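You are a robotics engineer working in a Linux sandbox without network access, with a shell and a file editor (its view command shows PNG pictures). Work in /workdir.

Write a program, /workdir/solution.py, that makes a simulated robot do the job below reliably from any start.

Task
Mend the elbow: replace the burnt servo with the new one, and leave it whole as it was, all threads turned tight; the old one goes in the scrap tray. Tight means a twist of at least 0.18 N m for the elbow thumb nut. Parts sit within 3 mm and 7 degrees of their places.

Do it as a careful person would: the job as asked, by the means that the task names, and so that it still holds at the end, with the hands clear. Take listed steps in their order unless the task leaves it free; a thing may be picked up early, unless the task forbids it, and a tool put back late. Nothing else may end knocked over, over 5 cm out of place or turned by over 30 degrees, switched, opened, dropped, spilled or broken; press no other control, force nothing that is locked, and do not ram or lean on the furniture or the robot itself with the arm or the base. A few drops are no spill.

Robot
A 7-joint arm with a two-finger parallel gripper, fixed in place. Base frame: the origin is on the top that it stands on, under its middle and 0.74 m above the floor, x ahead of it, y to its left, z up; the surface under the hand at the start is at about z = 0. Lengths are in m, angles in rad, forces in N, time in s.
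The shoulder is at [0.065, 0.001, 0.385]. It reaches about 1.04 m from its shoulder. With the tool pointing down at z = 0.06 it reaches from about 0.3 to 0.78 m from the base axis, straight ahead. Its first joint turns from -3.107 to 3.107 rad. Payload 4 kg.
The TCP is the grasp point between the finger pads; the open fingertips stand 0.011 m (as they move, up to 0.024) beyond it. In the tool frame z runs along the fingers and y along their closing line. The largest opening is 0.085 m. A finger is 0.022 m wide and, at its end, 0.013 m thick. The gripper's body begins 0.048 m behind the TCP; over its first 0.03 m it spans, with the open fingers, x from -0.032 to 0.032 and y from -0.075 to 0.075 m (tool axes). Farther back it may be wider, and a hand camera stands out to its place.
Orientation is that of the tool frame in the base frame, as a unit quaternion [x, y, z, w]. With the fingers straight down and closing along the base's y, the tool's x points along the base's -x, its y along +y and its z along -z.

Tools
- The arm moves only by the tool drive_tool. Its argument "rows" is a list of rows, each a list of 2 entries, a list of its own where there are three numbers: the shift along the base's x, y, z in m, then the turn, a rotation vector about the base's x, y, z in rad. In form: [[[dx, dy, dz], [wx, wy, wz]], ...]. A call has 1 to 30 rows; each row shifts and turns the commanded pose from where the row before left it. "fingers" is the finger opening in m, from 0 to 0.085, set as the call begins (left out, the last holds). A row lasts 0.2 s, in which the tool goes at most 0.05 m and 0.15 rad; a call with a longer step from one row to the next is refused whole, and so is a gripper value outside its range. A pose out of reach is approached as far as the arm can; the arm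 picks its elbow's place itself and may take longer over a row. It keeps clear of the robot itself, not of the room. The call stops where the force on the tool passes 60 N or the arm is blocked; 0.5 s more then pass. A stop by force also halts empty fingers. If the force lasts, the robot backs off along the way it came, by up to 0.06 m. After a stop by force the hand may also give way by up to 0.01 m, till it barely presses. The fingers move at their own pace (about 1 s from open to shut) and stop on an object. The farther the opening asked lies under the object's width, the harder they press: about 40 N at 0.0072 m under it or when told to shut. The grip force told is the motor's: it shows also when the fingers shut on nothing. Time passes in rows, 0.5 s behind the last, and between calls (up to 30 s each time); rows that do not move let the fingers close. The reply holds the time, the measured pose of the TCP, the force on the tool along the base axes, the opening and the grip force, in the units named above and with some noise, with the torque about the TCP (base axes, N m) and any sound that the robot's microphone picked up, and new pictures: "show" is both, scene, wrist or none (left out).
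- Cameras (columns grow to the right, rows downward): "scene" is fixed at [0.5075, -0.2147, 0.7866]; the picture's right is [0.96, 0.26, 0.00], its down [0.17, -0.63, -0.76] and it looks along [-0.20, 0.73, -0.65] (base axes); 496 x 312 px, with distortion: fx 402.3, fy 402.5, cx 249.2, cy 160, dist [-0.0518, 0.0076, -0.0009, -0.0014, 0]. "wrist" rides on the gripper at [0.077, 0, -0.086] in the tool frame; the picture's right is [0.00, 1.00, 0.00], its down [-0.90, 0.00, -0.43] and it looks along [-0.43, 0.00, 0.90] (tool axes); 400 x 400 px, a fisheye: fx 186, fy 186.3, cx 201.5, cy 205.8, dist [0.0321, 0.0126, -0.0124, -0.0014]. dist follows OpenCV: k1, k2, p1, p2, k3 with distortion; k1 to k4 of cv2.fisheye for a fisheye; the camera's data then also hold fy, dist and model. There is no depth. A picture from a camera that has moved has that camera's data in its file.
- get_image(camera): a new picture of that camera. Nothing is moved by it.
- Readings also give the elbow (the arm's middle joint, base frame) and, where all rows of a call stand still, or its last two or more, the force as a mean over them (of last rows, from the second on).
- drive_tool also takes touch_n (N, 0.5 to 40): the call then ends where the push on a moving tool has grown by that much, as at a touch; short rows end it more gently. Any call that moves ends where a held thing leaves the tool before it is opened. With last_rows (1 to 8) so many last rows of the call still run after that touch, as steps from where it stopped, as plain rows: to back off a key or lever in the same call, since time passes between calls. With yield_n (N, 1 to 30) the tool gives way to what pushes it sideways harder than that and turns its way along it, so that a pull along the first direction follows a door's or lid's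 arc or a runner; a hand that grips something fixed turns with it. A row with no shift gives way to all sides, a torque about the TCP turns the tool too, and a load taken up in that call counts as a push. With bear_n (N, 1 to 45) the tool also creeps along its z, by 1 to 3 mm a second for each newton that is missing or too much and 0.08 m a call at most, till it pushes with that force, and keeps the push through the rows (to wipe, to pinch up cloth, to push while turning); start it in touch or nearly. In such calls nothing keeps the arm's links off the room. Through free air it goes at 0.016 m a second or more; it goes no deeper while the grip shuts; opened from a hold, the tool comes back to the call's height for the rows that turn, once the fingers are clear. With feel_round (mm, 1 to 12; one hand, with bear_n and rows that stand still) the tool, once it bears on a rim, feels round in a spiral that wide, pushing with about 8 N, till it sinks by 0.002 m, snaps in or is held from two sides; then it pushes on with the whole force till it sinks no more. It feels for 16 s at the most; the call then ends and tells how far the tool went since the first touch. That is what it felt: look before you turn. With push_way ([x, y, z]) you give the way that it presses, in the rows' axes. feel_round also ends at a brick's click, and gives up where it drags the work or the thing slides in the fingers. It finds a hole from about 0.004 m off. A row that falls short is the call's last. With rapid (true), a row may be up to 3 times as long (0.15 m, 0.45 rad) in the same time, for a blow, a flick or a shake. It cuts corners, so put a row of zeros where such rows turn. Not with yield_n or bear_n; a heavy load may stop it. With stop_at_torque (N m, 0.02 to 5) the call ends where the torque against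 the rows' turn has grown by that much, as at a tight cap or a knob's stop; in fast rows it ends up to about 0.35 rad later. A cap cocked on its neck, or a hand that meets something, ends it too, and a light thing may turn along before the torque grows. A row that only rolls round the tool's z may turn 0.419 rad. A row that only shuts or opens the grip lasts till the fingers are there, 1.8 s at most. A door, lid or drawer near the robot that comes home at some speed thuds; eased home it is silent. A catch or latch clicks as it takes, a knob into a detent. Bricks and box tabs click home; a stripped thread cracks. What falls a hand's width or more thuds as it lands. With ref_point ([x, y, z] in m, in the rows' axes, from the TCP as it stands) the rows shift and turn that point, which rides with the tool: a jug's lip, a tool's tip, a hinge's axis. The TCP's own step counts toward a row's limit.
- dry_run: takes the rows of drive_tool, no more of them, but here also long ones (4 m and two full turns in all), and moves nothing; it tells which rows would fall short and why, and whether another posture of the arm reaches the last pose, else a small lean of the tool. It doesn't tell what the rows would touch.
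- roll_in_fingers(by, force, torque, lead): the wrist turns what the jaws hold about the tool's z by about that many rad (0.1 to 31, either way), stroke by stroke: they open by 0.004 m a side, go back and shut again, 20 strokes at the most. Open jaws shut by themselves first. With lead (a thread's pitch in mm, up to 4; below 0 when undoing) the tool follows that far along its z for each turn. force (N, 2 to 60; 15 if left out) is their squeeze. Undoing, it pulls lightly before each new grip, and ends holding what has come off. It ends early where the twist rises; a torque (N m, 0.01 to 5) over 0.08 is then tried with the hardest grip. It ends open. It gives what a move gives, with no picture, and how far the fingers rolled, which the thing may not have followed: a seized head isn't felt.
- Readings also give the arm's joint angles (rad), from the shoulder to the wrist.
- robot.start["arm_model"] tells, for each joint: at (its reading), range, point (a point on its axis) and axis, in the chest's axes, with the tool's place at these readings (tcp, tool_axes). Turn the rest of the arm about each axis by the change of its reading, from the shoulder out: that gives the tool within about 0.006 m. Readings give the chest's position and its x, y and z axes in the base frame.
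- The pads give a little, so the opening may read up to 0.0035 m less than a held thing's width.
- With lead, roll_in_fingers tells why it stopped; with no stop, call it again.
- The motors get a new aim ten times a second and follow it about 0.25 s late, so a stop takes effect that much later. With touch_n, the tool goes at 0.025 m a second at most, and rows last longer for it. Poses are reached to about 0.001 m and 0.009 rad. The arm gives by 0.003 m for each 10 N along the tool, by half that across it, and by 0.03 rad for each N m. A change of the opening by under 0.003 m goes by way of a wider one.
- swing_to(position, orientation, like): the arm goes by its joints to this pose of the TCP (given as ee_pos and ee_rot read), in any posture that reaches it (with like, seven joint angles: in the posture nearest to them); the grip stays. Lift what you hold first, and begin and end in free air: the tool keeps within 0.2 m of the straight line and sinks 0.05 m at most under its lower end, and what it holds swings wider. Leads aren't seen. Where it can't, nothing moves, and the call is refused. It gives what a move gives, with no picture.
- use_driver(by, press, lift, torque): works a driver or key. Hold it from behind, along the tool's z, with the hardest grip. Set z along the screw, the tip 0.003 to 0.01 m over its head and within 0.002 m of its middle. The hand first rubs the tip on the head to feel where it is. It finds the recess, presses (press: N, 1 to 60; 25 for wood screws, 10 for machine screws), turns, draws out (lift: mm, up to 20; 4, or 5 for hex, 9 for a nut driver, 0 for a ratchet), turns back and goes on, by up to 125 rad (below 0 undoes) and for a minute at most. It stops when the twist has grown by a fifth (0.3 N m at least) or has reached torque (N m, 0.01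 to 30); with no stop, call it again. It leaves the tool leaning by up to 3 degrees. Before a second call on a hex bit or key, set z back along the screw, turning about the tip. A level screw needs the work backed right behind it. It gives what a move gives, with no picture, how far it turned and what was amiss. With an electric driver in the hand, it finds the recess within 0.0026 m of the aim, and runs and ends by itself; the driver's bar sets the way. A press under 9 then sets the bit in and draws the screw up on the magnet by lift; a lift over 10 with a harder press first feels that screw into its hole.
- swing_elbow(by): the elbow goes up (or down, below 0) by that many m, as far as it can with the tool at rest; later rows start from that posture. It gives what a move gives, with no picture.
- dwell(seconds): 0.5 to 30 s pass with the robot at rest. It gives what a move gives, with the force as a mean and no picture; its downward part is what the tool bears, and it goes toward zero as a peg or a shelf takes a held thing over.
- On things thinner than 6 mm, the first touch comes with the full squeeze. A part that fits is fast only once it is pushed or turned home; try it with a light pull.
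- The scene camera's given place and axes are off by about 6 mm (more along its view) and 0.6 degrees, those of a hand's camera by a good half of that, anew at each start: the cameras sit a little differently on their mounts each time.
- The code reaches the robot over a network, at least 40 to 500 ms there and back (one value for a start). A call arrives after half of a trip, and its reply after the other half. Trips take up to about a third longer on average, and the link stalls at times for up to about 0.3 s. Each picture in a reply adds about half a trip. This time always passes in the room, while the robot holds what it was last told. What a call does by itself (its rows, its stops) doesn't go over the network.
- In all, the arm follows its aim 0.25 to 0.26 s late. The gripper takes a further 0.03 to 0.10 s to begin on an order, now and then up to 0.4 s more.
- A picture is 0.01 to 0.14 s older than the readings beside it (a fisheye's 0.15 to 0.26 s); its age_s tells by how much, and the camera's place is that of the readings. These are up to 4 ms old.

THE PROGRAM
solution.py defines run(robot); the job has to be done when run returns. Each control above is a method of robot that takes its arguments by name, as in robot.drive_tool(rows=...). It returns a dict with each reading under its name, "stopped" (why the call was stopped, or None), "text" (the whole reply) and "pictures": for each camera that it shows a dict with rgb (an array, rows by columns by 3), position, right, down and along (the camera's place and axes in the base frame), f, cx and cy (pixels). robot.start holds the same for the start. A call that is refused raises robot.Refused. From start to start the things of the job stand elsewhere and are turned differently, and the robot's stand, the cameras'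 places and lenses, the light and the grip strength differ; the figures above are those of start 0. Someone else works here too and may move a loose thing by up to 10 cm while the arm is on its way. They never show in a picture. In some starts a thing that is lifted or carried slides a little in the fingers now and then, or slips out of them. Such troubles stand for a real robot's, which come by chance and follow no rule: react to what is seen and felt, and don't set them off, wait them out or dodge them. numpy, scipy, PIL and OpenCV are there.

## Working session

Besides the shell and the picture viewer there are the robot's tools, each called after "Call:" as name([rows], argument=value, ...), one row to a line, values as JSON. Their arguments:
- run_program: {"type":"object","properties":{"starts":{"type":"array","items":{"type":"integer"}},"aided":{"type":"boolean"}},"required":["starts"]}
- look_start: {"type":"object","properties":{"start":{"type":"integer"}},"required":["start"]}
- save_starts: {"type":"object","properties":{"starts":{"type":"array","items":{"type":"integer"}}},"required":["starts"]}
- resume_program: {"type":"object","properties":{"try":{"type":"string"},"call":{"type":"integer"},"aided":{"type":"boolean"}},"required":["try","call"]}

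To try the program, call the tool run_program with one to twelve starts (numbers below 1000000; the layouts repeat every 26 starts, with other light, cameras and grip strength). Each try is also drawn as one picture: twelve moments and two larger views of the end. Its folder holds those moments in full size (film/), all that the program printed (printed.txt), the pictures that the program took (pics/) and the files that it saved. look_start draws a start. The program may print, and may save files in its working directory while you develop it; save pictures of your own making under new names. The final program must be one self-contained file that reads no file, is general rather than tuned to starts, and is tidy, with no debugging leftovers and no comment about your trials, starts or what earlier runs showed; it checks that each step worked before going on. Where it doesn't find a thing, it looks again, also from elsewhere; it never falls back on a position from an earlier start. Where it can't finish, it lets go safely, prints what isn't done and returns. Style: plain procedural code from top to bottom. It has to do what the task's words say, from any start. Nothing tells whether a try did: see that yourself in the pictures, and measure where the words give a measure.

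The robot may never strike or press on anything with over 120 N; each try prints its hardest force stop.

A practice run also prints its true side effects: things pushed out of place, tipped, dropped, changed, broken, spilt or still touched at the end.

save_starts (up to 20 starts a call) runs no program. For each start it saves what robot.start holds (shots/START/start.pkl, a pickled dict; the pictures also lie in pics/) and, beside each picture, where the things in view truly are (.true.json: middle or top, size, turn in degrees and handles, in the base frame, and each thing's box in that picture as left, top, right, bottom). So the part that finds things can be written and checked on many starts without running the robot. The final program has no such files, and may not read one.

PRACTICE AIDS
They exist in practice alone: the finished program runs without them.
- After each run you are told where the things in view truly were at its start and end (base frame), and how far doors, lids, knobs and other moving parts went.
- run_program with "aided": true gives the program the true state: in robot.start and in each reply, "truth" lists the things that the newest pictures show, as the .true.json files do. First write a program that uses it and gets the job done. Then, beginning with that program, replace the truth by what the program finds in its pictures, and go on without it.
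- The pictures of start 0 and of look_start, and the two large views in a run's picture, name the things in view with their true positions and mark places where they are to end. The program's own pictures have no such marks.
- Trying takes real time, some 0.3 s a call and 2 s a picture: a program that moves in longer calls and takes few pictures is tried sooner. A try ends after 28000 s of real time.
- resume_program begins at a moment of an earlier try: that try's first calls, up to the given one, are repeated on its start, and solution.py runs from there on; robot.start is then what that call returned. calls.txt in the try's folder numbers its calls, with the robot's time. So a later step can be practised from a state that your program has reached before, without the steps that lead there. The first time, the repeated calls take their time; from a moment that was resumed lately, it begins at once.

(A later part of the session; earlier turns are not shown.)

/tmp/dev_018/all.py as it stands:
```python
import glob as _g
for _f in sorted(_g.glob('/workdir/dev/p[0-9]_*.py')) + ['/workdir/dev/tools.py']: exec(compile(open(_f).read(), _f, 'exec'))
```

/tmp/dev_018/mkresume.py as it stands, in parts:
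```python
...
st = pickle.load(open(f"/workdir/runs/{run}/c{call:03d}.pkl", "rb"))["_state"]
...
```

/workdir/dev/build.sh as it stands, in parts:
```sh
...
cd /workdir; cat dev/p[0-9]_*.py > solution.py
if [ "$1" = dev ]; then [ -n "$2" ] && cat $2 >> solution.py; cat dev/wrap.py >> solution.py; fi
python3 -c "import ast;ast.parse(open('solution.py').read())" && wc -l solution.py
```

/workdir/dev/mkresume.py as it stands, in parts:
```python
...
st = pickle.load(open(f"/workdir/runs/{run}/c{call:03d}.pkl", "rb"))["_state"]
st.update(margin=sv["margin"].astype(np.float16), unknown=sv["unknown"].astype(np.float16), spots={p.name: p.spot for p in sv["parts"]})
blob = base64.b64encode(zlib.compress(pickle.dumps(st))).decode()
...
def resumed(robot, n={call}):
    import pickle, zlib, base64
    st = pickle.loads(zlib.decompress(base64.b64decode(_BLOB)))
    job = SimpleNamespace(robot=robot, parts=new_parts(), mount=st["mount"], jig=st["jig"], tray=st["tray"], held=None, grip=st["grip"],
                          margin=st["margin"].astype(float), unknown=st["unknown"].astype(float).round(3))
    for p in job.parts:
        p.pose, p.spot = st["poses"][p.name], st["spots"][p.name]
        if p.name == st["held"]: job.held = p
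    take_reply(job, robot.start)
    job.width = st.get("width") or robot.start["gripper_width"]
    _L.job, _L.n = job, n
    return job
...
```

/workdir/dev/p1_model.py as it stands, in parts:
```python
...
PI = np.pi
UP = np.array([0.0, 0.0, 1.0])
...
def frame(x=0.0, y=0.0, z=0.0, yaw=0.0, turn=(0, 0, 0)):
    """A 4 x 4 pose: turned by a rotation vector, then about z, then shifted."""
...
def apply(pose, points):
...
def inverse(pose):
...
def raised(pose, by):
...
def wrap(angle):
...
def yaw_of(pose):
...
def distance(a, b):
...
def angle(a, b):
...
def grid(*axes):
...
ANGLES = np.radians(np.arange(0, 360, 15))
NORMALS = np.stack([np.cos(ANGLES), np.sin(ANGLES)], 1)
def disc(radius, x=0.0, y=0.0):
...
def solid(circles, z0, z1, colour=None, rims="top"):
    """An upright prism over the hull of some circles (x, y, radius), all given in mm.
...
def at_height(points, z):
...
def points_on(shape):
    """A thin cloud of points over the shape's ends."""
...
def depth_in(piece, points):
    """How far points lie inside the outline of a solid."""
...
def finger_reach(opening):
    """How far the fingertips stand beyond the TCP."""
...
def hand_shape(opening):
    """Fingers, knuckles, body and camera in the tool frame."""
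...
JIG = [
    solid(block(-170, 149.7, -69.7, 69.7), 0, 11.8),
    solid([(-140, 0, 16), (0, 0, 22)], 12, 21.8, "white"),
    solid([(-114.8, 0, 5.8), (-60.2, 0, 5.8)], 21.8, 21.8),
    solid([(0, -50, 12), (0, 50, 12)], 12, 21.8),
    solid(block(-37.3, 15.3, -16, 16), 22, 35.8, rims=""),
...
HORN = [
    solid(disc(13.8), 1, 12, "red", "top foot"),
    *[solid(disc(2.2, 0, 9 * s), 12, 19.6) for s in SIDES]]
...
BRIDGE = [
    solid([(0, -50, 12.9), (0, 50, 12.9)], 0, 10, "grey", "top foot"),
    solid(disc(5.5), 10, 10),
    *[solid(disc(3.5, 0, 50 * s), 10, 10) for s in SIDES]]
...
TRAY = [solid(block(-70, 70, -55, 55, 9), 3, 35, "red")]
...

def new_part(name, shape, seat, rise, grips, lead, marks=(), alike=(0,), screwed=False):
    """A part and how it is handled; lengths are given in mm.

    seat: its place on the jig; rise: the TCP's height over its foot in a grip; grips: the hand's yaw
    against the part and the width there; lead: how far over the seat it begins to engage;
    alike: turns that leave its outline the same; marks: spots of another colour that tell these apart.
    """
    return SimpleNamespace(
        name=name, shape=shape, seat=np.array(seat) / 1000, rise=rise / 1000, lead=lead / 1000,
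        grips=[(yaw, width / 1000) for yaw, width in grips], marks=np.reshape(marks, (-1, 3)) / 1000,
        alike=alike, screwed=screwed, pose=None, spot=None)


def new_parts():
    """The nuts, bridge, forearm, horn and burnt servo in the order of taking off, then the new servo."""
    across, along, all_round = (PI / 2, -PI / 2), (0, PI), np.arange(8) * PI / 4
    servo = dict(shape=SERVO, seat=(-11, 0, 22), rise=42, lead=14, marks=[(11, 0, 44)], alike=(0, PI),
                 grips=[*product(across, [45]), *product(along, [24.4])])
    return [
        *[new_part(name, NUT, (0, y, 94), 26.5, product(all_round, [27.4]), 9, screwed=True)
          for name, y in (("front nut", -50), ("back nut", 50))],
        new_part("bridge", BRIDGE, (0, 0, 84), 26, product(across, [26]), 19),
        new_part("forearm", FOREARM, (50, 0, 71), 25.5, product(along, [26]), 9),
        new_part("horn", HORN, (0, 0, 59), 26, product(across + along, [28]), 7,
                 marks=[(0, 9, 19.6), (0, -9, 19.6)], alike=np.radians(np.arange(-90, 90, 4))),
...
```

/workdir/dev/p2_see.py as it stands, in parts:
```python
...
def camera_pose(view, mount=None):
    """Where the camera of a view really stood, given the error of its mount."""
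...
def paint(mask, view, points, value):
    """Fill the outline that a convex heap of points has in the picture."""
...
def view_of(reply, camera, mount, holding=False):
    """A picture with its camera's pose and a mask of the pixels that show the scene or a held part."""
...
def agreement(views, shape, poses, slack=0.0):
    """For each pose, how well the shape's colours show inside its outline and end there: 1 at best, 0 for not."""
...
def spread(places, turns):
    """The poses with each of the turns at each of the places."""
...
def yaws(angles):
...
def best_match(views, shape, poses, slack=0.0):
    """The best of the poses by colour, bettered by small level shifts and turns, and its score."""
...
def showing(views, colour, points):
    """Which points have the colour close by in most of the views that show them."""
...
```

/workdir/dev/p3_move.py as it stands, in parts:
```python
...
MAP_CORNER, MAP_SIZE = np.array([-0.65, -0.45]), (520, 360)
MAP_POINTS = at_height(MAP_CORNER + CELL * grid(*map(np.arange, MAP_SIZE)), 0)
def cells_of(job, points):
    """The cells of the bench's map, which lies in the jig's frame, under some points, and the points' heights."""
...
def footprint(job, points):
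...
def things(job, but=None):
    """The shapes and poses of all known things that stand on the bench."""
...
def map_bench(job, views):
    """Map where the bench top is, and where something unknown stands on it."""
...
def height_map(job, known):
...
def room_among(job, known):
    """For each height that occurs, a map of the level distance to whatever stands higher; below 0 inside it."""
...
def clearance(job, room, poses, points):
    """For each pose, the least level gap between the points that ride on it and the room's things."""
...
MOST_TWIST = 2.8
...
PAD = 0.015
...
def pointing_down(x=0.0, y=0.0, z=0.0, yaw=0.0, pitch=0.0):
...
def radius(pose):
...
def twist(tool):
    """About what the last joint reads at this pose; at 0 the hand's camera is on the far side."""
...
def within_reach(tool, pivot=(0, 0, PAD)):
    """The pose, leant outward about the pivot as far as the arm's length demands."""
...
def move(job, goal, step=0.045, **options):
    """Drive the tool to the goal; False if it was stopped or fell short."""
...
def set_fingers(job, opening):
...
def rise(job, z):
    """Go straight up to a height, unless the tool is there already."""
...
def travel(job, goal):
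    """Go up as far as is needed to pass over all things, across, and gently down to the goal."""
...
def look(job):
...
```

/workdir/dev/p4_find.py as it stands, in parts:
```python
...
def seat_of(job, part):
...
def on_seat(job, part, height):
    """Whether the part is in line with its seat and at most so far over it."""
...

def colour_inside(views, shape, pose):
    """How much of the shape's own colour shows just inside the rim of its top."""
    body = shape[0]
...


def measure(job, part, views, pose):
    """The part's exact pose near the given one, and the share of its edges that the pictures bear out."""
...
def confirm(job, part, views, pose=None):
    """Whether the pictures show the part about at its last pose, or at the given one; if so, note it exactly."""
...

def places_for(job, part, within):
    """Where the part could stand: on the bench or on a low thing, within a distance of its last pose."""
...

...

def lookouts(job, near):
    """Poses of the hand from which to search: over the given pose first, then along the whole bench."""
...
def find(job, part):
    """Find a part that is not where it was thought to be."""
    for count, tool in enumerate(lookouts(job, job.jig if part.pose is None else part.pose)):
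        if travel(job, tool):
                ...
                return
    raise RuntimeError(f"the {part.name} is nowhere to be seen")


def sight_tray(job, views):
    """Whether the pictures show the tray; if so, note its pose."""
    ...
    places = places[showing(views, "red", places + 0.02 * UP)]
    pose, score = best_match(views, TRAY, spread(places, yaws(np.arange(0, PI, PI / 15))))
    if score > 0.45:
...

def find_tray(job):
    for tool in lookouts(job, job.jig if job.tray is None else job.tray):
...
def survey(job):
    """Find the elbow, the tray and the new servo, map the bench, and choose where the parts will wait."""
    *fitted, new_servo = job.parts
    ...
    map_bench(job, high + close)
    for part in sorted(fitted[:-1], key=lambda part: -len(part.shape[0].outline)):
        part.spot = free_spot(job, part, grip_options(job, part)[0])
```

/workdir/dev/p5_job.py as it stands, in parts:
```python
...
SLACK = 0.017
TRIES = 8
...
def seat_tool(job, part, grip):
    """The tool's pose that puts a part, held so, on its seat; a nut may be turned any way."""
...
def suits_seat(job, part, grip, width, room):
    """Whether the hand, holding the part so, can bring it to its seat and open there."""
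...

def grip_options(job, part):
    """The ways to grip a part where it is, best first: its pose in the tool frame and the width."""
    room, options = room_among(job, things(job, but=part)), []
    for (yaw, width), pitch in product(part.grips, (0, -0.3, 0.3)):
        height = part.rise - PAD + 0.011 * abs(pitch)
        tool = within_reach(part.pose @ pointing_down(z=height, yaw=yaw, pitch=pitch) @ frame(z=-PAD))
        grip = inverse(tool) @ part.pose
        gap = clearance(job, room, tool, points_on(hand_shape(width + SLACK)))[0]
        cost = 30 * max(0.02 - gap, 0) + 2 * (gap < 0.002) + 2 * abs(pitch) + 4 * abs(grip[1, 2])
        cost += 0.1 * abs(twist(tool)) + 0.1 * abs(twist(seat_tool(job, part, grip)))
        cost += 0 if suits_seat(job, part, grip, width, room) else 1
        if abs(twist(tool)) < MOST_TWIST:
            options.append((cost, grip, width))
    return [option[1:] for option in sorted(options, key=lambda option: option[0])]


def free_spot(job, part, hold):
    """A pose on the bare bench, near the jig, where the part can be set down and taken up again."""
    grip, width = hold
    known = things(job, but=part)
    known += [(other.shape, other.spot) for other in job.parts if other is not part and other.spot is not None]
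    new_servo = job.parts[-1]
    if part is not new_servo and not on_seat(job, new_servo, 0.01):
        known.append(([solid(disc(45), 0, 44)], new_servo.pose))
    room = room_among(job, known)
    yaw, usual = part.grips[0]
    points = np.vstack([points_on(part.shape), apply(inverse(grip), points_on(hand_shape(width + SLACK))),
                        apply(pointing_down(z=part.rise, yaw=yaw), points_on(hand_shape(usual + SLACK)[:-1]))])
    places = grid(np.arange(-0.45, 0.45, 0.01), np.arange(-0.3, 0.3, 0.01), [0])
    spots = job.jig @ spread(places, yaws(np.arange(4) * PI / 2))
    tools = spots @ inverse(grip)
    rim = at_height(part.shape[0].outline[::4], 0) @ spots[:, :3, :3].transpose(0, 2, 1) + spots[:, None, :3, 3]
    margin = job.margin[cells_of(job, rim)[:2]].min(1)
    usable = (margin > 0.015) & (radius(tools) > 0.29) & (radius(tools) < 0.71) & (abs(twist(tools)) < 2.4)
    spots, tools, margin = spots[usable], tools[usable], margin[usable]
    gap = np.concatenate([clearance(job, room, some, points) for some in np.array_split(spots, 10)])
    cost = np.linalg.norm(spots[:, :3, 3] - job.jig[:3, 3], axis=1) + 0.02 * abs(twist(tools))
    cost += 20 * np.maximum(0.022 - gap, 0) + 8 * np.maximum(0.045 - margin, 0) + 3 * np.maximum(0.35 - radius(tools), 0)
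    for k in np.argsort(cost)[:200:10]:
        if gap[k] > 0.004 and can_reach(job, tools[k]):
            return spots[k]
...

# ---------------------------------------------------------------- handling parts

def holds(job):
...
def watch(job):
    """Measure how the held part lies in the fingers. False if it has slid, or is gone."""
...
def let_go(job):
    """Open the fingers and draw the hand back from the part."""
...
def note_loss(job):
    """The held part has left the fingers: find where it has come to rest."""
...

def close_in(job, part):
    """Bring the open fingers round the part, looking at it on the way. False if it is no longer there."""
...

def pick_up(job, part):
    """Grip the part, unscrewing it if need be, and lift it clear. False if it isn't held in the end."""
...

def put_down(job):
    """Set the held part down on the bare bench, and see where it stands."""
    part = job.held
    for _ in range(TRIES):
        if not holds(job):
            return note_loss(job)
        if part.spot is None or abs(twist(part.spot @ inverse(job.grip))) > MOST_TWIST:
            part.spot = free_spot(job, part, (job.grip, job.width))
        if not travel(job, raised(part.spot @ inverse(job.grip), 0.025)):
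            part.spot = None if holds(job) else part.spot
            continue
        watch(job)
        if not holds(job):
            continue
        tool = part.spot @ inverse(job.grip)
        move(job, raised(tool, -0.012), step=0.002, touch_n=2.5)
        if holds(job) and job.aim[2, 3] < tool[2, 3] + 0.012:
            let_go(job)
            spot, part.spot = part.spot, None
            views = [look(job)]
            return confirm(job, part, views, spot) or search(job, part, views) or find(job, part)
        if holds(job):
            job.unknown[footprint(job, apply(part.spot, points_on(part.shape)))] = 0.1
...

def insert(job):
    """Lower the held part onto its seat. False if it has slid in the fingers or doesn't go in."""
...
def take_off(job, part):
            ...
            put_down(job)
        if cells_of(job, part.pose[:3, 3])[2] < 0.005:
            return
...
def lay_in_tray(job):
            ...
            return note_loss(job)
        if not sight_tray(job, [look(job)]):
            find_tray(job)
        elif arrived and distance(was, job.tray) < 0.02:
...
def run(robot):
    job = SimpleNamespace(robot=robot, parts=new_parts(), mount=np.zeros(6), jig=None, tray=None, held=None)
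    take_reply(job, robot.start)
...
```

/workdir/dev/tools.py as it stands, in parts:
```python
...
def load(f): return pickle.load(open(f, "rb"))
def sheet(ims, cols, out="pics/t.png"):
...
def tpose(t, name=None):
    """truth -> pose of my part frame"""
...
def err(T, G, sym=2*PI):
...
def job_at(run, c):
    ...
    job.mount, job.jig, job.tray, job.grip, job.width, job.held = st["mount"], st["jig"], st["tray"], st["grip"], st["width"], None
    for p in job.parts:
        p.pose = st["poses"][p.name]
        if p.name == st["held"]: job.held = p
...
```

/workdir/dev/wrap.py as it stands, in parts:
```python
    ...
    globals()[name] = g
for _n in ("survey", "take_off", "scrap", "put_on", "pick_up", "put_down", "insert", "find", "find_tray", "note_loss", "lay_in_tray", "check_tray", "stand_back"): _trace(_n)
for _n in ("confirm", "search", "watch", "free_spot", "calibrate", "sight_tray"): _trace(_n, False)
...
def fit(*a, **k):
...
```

```bash
cd /workdir && python3 - <<'EOF'
def sub(f,a,b):
    s=open(f).read(); assert s.count(a)==1,(f,a,s.count(a)); open(f,'w').write(s.replace(a,b))
def between(f,a,b,new):
    s=open(f).read(); i=s.index(a); j=s.index(b,i); open(f,'w').write(s[:i]+new+s[j:])
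between('dev/p4_find.py','def places_for(','def lookouts(','''def places_for(job, part, views):
    """Where the part may stand: in plain sight on the bench or on a low thing, and where its colour shows."""
    heights = height_map(job, things(job, but=part))
    if part.pose is None:
        heights[(job.unknown > 0) & (job.unknown < 0.16)] = 0
    usable = (np.indices(MAP_SIZE) % 2 == 0).all(0) & (job.margin > 0) & (heights < 0.03)
    places = apply(job.jig, (MAP_POINTS + heights.reshape(-1, 1) * UP)[usable.ravel()])
    for other in job.parts:
        if other is not part and other.pose is not None:
            places = places[depth_in(other.shape[0], apply(inverse(other.pose), places)) < -0.008]
    places = places[showing(views, part.shape[0].colour, places + part.shape[0].z1 / 2 * UP)]
    tops, in_sight = places[:, None] + part.shape[0].z1 * UP, np.zeros(len(places), bool)
    for view in views:
        rays = tops + np.linspace(0, 1, 80)[:, None] * (camera_pose(view)[:3, 3] - tops)
        rows, columns, z = cells_of(job, rays)
        in_sight |= np.all(z > heights[rows, columns], 1)
    return places[in_sight]


def search(job, part, views):
    """Whether the pictures show the part standing upright somewhere; if so, note the likeliest pose."""
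    places, finds = places_for(job, part, views), []
    turns = [0] if part.screwed or part.shape is HORN else np.arange(0, 2 * PI, PI / 15)
    was = 0 if part.pose is None else yaw_of(part.pose)
    for _ in range(4):
        pose, score = best_match(views, part.shape, spread(places, yaws(was + np.array(turns))))
        if score < 0.5:
            break
        places = places[np.linalg.norm(places - pose[:3, 3], axis=1) > 0.015]
        if part.shape is BRIDGE and abs(wrap(yaw_of(pose) - was)) > PI / 2:
            pose = pose @ frame(yaw=PI)
        pose, share = measure(job, part, views, pose)
        score = np.mean([agreement([view], part.shape, pose[None]) for view in views])
        if share > 0.55:
            finds.append((share + score - (0 if part.pose is None else distance(pose, part.pose)), pose))
    if finds:
        part.pose = max(finds, key=lambda find: find[0])[1]
    return bool(finds)


''')
between('dev/p4_find.py','    for count, tool in enumerate(lookouts','    raise RuntimeError(f"the {part.name} is nowhere','''    for tool in lookouts(job, job.jig if part.pose is None else part.pose):
        if travel(job, tool):
            views = [look(job)]
            fell_back = part.pose is not None and distance(part.pose, seat_of(job, part)) < 0.06
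            if fell_back and confirm(job, part, views, seat_of(job, part)) or search(job, part, views):
                return
''')
between('dev/p4_find.py','    pose, score = best_match(views, TRAY','def find_tray','''    pose, score = best_match(views, TRAY, spread(places, yaws(np.arange(0, PI, PI / 15))), slack=0.005)
    if score > 0.45:
        fits = [fit(views, TRAY, guess, [0.004, 0.004, 0, 0, 0, 0.06]) for guess in (pose, job.tray) if guess is not None]
        job.tray = max(fits, key=lambda result: result[1])[0]
    return score > 0.45


''')
sub('dev/p4_find.py','''    for part in sorted(fitted[:-1], key=lambda part: -len(part.shape[0].outline)):
        part.spot = free_spot(job, part, grip_options(job, part)[0])
''','')
sub('dev/p4_find.py','''Find the elbow, the tray and the new servo, map the bench, and choose where the parts will wait.''','''Find the elbow, the tray and the new servo, and map the bench.''')
sub('dev/p1_model.py','''def new_part(name, shape, seat, rise, grips, lead, marks=(), alike=(0,), screwed=False):''','''def new_part(name, shape, seat, rise, grips, lead, spots=(), marks=(), alike=(0,), screwed=False):''')
sub('dev/p1_model.py','''    against the part and the width there; lead: how far over the seat it begins to engage;
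''','''    against the part and the width there; lead: how far over the seat it begins to engage;
    spots: where else than at its middle it can be gripped;
''')
sub('dev/p1_model.py','''        alike=alike, screwed=screwed, pose=None, spot=None)''','''        spots=np.array([(0, 0), *spots]) / 1000, alike=alike, screwed=screwed, pose=None)''')
sub('dev/p1_model.py','product(across, [26]), 19),','product(across, [26]), 19, spots=product([0], (-44, -22, 22, 44))),')
sub('dev/p1_model.py','product(along, [26]), 9),','product(along, [26]), 9, spots=product((-20, 20, 45, 70), [0])),')
sub('dev/p1_model.py','product(across + along, [28]), 7,','product(all_round, [28]), 7,')
between('dev/p5_job.py','def grip_options(','# ---------------------------------------------------------------- handling','''def grip_options(job, part):
    """The ways to grip a part where it is, best first: its pose in the tool frame, its width, the opening."""
    room, options = room_among(job, things(job, but=part)), []
    for (yaw, width), spot, pitch, slack in product(part.grips, part.spots, (0, -0.3, 0.3), (SLACK, SLACK / 2)):
        height = part.rise - PAD + 0.011 * abs(pitch)
        tool = within_reach(part.pose @ pointing_down(*spot, height, yaw, pitch) @ frame(z=-PAD))
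        grip = inverse(tool) @ part.pose
        gap = clearance(job, room, tool, points_on(hand_shape(width + slack)))[0]
        blocked = any(distance(tool, old) < 0.008 and abs(tool[:3, 1] @ old[:3, 1]) > 0.95 for old in job.blocked)
        cost = 30 * max(0.02 - gap, 0) + 2 * abs(pitch) + 4 * abs(grip[1, 2]) + 15 * np.hypot(*spot)
        cost += 0.1 * abs(twist(tool)) + 0.1 * abs(twist(seat_tool(job, part, grip))) + 0.4 * (slack < SLACK)
        cost += 0 if suits_seat(job, part, grip, width, room) else 1
        if abs(twist(tool)) < MOST_TWIST and gap > 0 and not blocked:
            options.append((cost, grip, width, width + slack))
    return [option[1:] for option in sorted(options, key=lambda option: option[0])]


def free_spot(job):
    """A pose on the bare bench where the held part can be set down and taken up again.

    It lies close by, with room all round, and the way to it leads over the jig as little as may be.
    """
    part, here = job.held, job.aim @ job.grip
    known, new_servo = things(job), job.parts[-1]
    if part is not new_servo and not on_seat(job, new_servo, 0.01):
        known.append(([solid(disc(45), 0, 44)], new_servo.pose))
    room = room_among(job, known)
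    yaw, width = part.grips[0]
    points = np.vstack([points_on(part.shape), apply(inverse(job.grip), points_on(hand_shape(job.width + SLACK))),
                        apply(pointing_down(z=part.rise, yaw=yaw), points_on(hand_shape(width + SLACK)[:-1]))])
    places = grid(np.arange(-0.45, 0.45, 0.01), np.arange(-0.3, 0.3, 0.01), [0])
    spots = job.jig @ spread(places, yaws(np.arange(4) * PI / 2))
    tools = spots @ inverse(job.grip)
    rim = at_height(part.shape[0].outline[::4], 0) @ spots[:, :3, :3].transpose(0, 2, 1) + spots[:, None, :3, 3]
    margin = job.margin[cells_of(job, rim)[:2]].min(1)
    usable = (margin > 0.015) & (radius(tools) > 0.29) & (radius(tools) < 0.71) & (abs(twist(tools)) < 2.4)
    spots, tools, margin = spots[usable], tools[usable], margin[usable]
    gap = np.concatenate([clearance(job, room, some, points) for some in np.array_split(spots, 10)])
    ways = spots[:, :3, 3] - here[:3, 3]
    over_jig = sum(depth_in(JIG[0], apply(inverse(job.jig), here[:3, 3] + share * ways)) > -0.01
                   for share in np.linspace(0, 1, 20)) / 20
    cost = np.linalg.norm(ways[:, :2], axis=1) * (1 + 2 * over_jig) + 0.03 * abs(twist(tools) - twist(job.aim))
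    cost += 20 * np.maximum(0.03 - gap, 0) + 8 * np.maximum(0.045 - margin, 0) + 3 * np.maximum(0.35 - radius(tools), 0)
    for k in np.argsort(cost)[:200:10]:
        if gap[k] > 0.004 and can_reach(job, tools[k]):
            return spots[k]
    raise RuntimeError(f"there is no room on the bench for the {part.name}")


''')
between('dev/p5_job.py','def close_in(','def pick_up(','''def drag_clear(job, part):
    """Press on a part that the fingers can't get round, and slide it out into the open."""
    room = room_among(job, things(job, but=part))
    body = points_on(part.shape) + 0.002 * UP
    ways = np.array([[frame(*length * way) @ part.pose for length in (0.01, 0.02, 0.035)] for way in NORMALS])
    gaps = np.minimum(clearance(job, room, ways, body), job.margin[cells_of(job, ways[..., :3, 3])[:2]].ravel() - 0.02)
    shift = ways[np.argmax(gaps.reshape(len(ways), -1).sum(1)), -1] @ inverse(part.pose)
    top = max(piece.z1 for piece in part.shape if depth_in(piece, np.zeros((1, 2)))[0] > -0.011)
    presses = [within_reach(part.pose @ pointing_down(*spot, top + finger_reach(0), yaw), (0, 0, finger_reach(0)))
               for spot, yaw in product(part.spots[np.hypot(*part.spots.T) < 0.03], ANGLES)]
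    presses = [tool for tool in presses if abs(twist(tool)) < MOST_TWIST]
    hand = points_on(hand_shape(0))
    tool = max(presses, key=lambda tool: min(clearance(job, room, [tool, shift @ tool], hand).min(), 0.01)
               - 0.1 * distance(tool, part.pose) - 0.001 * abs(twist(tool)))
    set_fingers(job, 0)
    if not (on_bench(job, part, 0.03) and travel(job, raised(tool, 0.015))):
        raise RuntimeError(f"the {part.name} is out of the hand's reach")
    move(job, raised(tool, -0.006), step=0.002, touch_n=3)
    move(job, shift @ job.aim, step=0.002, bear_n=6)
    move(job, raised(job.aim, 0.06), step=0.02)
    set_fingers(job, 0.06)
    part.pose = shift @ part.pose
    relocate(job, part)


def close_in(job, part):
    """Bring the open fingers round the part, looking at it on the way. False if they don't get there."""
    options = (option for option in grip_options(job, part)[:24] if can_reach(job, part.pose @ inverse(option[0])))
    job.grip, job.width, opening = next(options, (None, None, None))
    if job.grip is None:
        drag_clear(job, part)
        return False
    set_fingers(job, opening)
    views = []
    for height in (0.06, 0):
        was, tool = part.pose, raised(part.pose @ inverse(job.grip), height)
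        if height:
            arrived = travel(job, tool)
        else:
            arrived = move(job, raised(tool, 0.035)) and move(job, tool, step=0.004, touch_n=4)
            arrived = arrived or distance(job.aim, tool) < 0.003
        views.append(look(job))
        seen = confirm(job, part, views[-1:]) or height > 0 and search(job, part, views)
        unmoved = seen and distance(was, part.pose) < (0.015 if height else 0.004) and angle(was, part.pose) < 0.3
        if not (arrived and unmoved):
            if unmoved and on_bench(job, part, 0.015):
                job.blocked.append(raised(tool, -height))
            rise(job, tool[2, 3] + 0.06)
            if not seen:
                find(job, part)
            return False
    return confirm(job, part, views)


''')
between('dev/p5_job.py','def put_down(','def insert(','''def put_down(job):
    """Set the held part down on the bare bench, and see where it stands."""
    part = job.held
    for _ in range(TRIES):
        if not holds(job):
            return note_loss(job)
        spot = free_spot(job)
        if travel(job, raised(spot @ inverse(job.grip), 0.025)):
            watch(job)
            tool = spot @ inverse(job.grip)
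            if holds(job):
                move(job, raised(tool, -0.012), step=0.002, touch_n=2.5)
            if holds(job) and job.aim[2, 3] < tool[2, 3] + 0.012:
                let_go(job)
                part.pose = spot
                return relocate(job, part)
        if holds(job):
            job.unknown[footprint(job, apply(spot, points_on(part.shape)))] = 0.1
    raise RuntimeError(f"the {part.name} can't be set down")


''')
sub('dev/p5_job.py','if cells_of(job, part.pose[:3, 3])[2] < 0.005:','if on_bench(job, part):')
sub('dev/p4_find.py','''def colour_inside(''','''def on_bench(job, part, within=0.005):
    return cells_of(job, part.pose[:3, 3])[2] < within


def colour_inside(''')
sub('dev/p4_find.py','''def sight_tray(''','''def relocate(job, part):
    """See where a part stands that the hand has just left."""
    views = [look(job)]
    if not (confirm(job, part, views) or search(job, part, views)):
        find(job, part)


def sight_tray(''')
sub('dev/p5_job.py','jig=None, tray=None, held=None)','jig=None, tray=None, held=None, blocked=[])')
sub('dev/p5_job.py','''        if not sight_tray(job, [look(job)]):
            find_tray(job)''','''        view = look(job)
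        paint(view.clear, view, apply(view.tool @ job.grip, points_on(part.shape)), 0)
        if not sight_tray(job, [view]):
            find_tray(job)''')
sub('dev/wrap.py','"check_tray", "stand_back"','"check_tray", "drag_clear", "stand_back"')
sub('dev/mkresume.py',', spots={p.name: p.spot for p in sv["parts"]})',')')
sub('dev/mkresume.py','p.pose, p.spot = st["poses"][p.name], st["spots"][p.name]','p.pose = st["poses"][p.name]')
sub('dev/mkresume.py','held=None, grip','held=None, blocked=[], grip')
sub('dev/tools.py','''    for p in job.parts:
        p.pose = st''','''    job.parts, job.blocked = new_parts(), []
    for p in job.parts:
        p.pose = st''')
EOF
cat > /tmp/c.py <<'EOF'
exec(open('dev/all.py').read())
can_reach=lambda job,tool: True
ims=[]
for run in sorted(glob.glob("runs/018_*")+glob.glob("runs/021_*")):
    sv=load(run+"/survey.pkl"); job=SimpleNamespace(**sv); job.parts=new_parts(); job.blocked=[]
    for p in job.parts[:-1]: p.pose=seat_of(job,p)
    ns=job.parts[-1]
    rs=[load(f) for f in sorted(glob.glob(run+"/c*.pkl"))[1:7]]
    views=[view_of(r,"wrist",job.mount) for r in rs]
    P=[tpose(t) for r in rs for t in r["truth"] if t["name"]=="new servo"][0]
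    tray=job.tray; job.tray=None; map_bench(job,views); job.tray=tray
    t=time.time(); ok=search(job,ns,views[:3]); out=[run[9:],ok,err(ns.pose,P)[[0,1,3]] if ok else "", "%.1fs"%(time.time()-t)]
    map_bench(job,views); t=time.time()
    for p in job.parts[:5]:
        job.grip,job.width,_=grip_options(job,p)[0]; job.aim=p.pose@inverse(job.grip); job.held=p
        p.pose=free_spot(job); job.held=None
    for p in job.parts[:5]+[ns]:
        L=inverse(job.jig)@p.pose; g,w,o=grip_options(job,p)[0]; room=room_among(job,things(job,but=p))
        out.append("(%d %d|%d%s)"%(L[0,3]*1000,L[1,3]*1000,1000*clearance(job,room,p.pose@inverse(g),points_on(hand_shape(o)))[0],"" if suits_seat(job,p,g,w,room) else "!"))
    print(*out,"%.0fs"%(time.time()-t))
    H=height_map(job,things(job)); im=np.dstack([np.clip(H/0.3,0,1)*255,(job.margin>0)*80,(H>0)*150]).transpose(1,0,2)[::-1]
    ims.append(im[20:-30,70:-70])
sheet(ims,5)
EOF
python3 /tmp/c.py
```

```text
start0 True [-1.6 -0.2  0.9] 9.4s (0 -129|14) (170 170|31) (110 -139|33) (250 -29|32) (-79 -139|35) (-197 42|28) 19s
start14 True [-0.3  0.7  0.8] 4.4s (140 -139|33) (290 240|18) (220 -69|31) (300 -49|20) (370 -29|26) (45 -124|5) 17s
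start15 True [ 0.4 -0.  -1.1] 8.3s (0 -129|14) (60 130|33) (-109 -139|33) (120 -139|33) (170 120|31) (-385 -11|97) 20s
start16 True [0.3 1.2 0.2] 9.3s (0 -129|14) (70 140|33) (130 190|31) (120 -139|33) (-79 -139|35) (-23 147|21) 18s
start18 True [-0.7  0.4 -0.3] 6.6s (30 -129|26) (60 130|23) (140 -149|43) (290 -99|37) (140 140|31) (184 -19|1) 18s
start24 True [-0.2 -3.   1.4] 6.0s (0 -129|14) (90 110|26) (110 -139|33) (-139 -149|43) (220 -39|33) (-274 132|71) 19s
start105 True [-1.9  2.   0.2] 9.0s (0 -129|14) (-59 130|33) (-109 -139|33) (120 -139|33) (70 130|23) (-221 -58|100) 19s
start107 True [ 0.8 -0.9  0.7] 11.3s (70 -139|33) (60 130|33) (190 140|52) (180 -139|31) (-179 -139|36) (-46 -116|6) 19s
start108 True [1.1 0.6 0.3] 5.8s (0 -129|14) (60 130|23) (110 -139|33) (180 140|33) (-79 -139|35) (-186 -115|100) 18s
start111 True [1.9 0.5 0.8] 5.1s (0 -129|14) (-59 130|33) (-109 -139|33) (120 -139|33) (120 140|34) (-253 -43|100) 20s
start113 True [-2.4 -1.  -0.4] 11.3s (0 -129|14) (-89 110|28) (-109 -139|33) (120 -139|33) (220 -19|33) (-211 43|81) 20s
start114 True [ 1.   1.1 -0.3] 5.6s (0 -129|14) (-89 120|31) (-109 -139|33) (120 -139|33) (220 10|38) (-229 29|100) 21s
start116 True [-1.7 -0.4 -1. ] 8.1s (0 -129|14) (60 130|33) (-109 -139|33) (120 -139|33) (160 120|32) (-259 -33|100) 20s
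start123 True [-0.4  0.6  1.2] 9.7s (0 -129|14) (0 130|21) (70 170|30) (120 -139|33) (-79 -139|35) (-357 -94|100) 20s
start124 True [ 0.8 -1.2  0.5] 5.7s (0 -129|14) (-69 140|32) (-109 -139|33) (120 -139|33) (10 140|26) (-238 -70|100) 19s
start126 True [ 0.1  1.9 -0.4] 5.5s (0 -129|14) (-59 130|33) (110 -139|33) (250 -9|36) (-79 -139|35) (-189 -64|100) 19s
start127 True [-2.1  1.2  0.3] 6.2s (0 -129|14) (60 150|36) (-49 170|31) (120 -139|33) (-79 -139|35) (-211 -93|100) 18s
start129 True [-0.4 -0.3 -0. ] 8.2s (0 -129|14) (-79 130|33) (110 -139|33) (280 -129|31) (-79 -139|35) (-208 40|78) 20s
```

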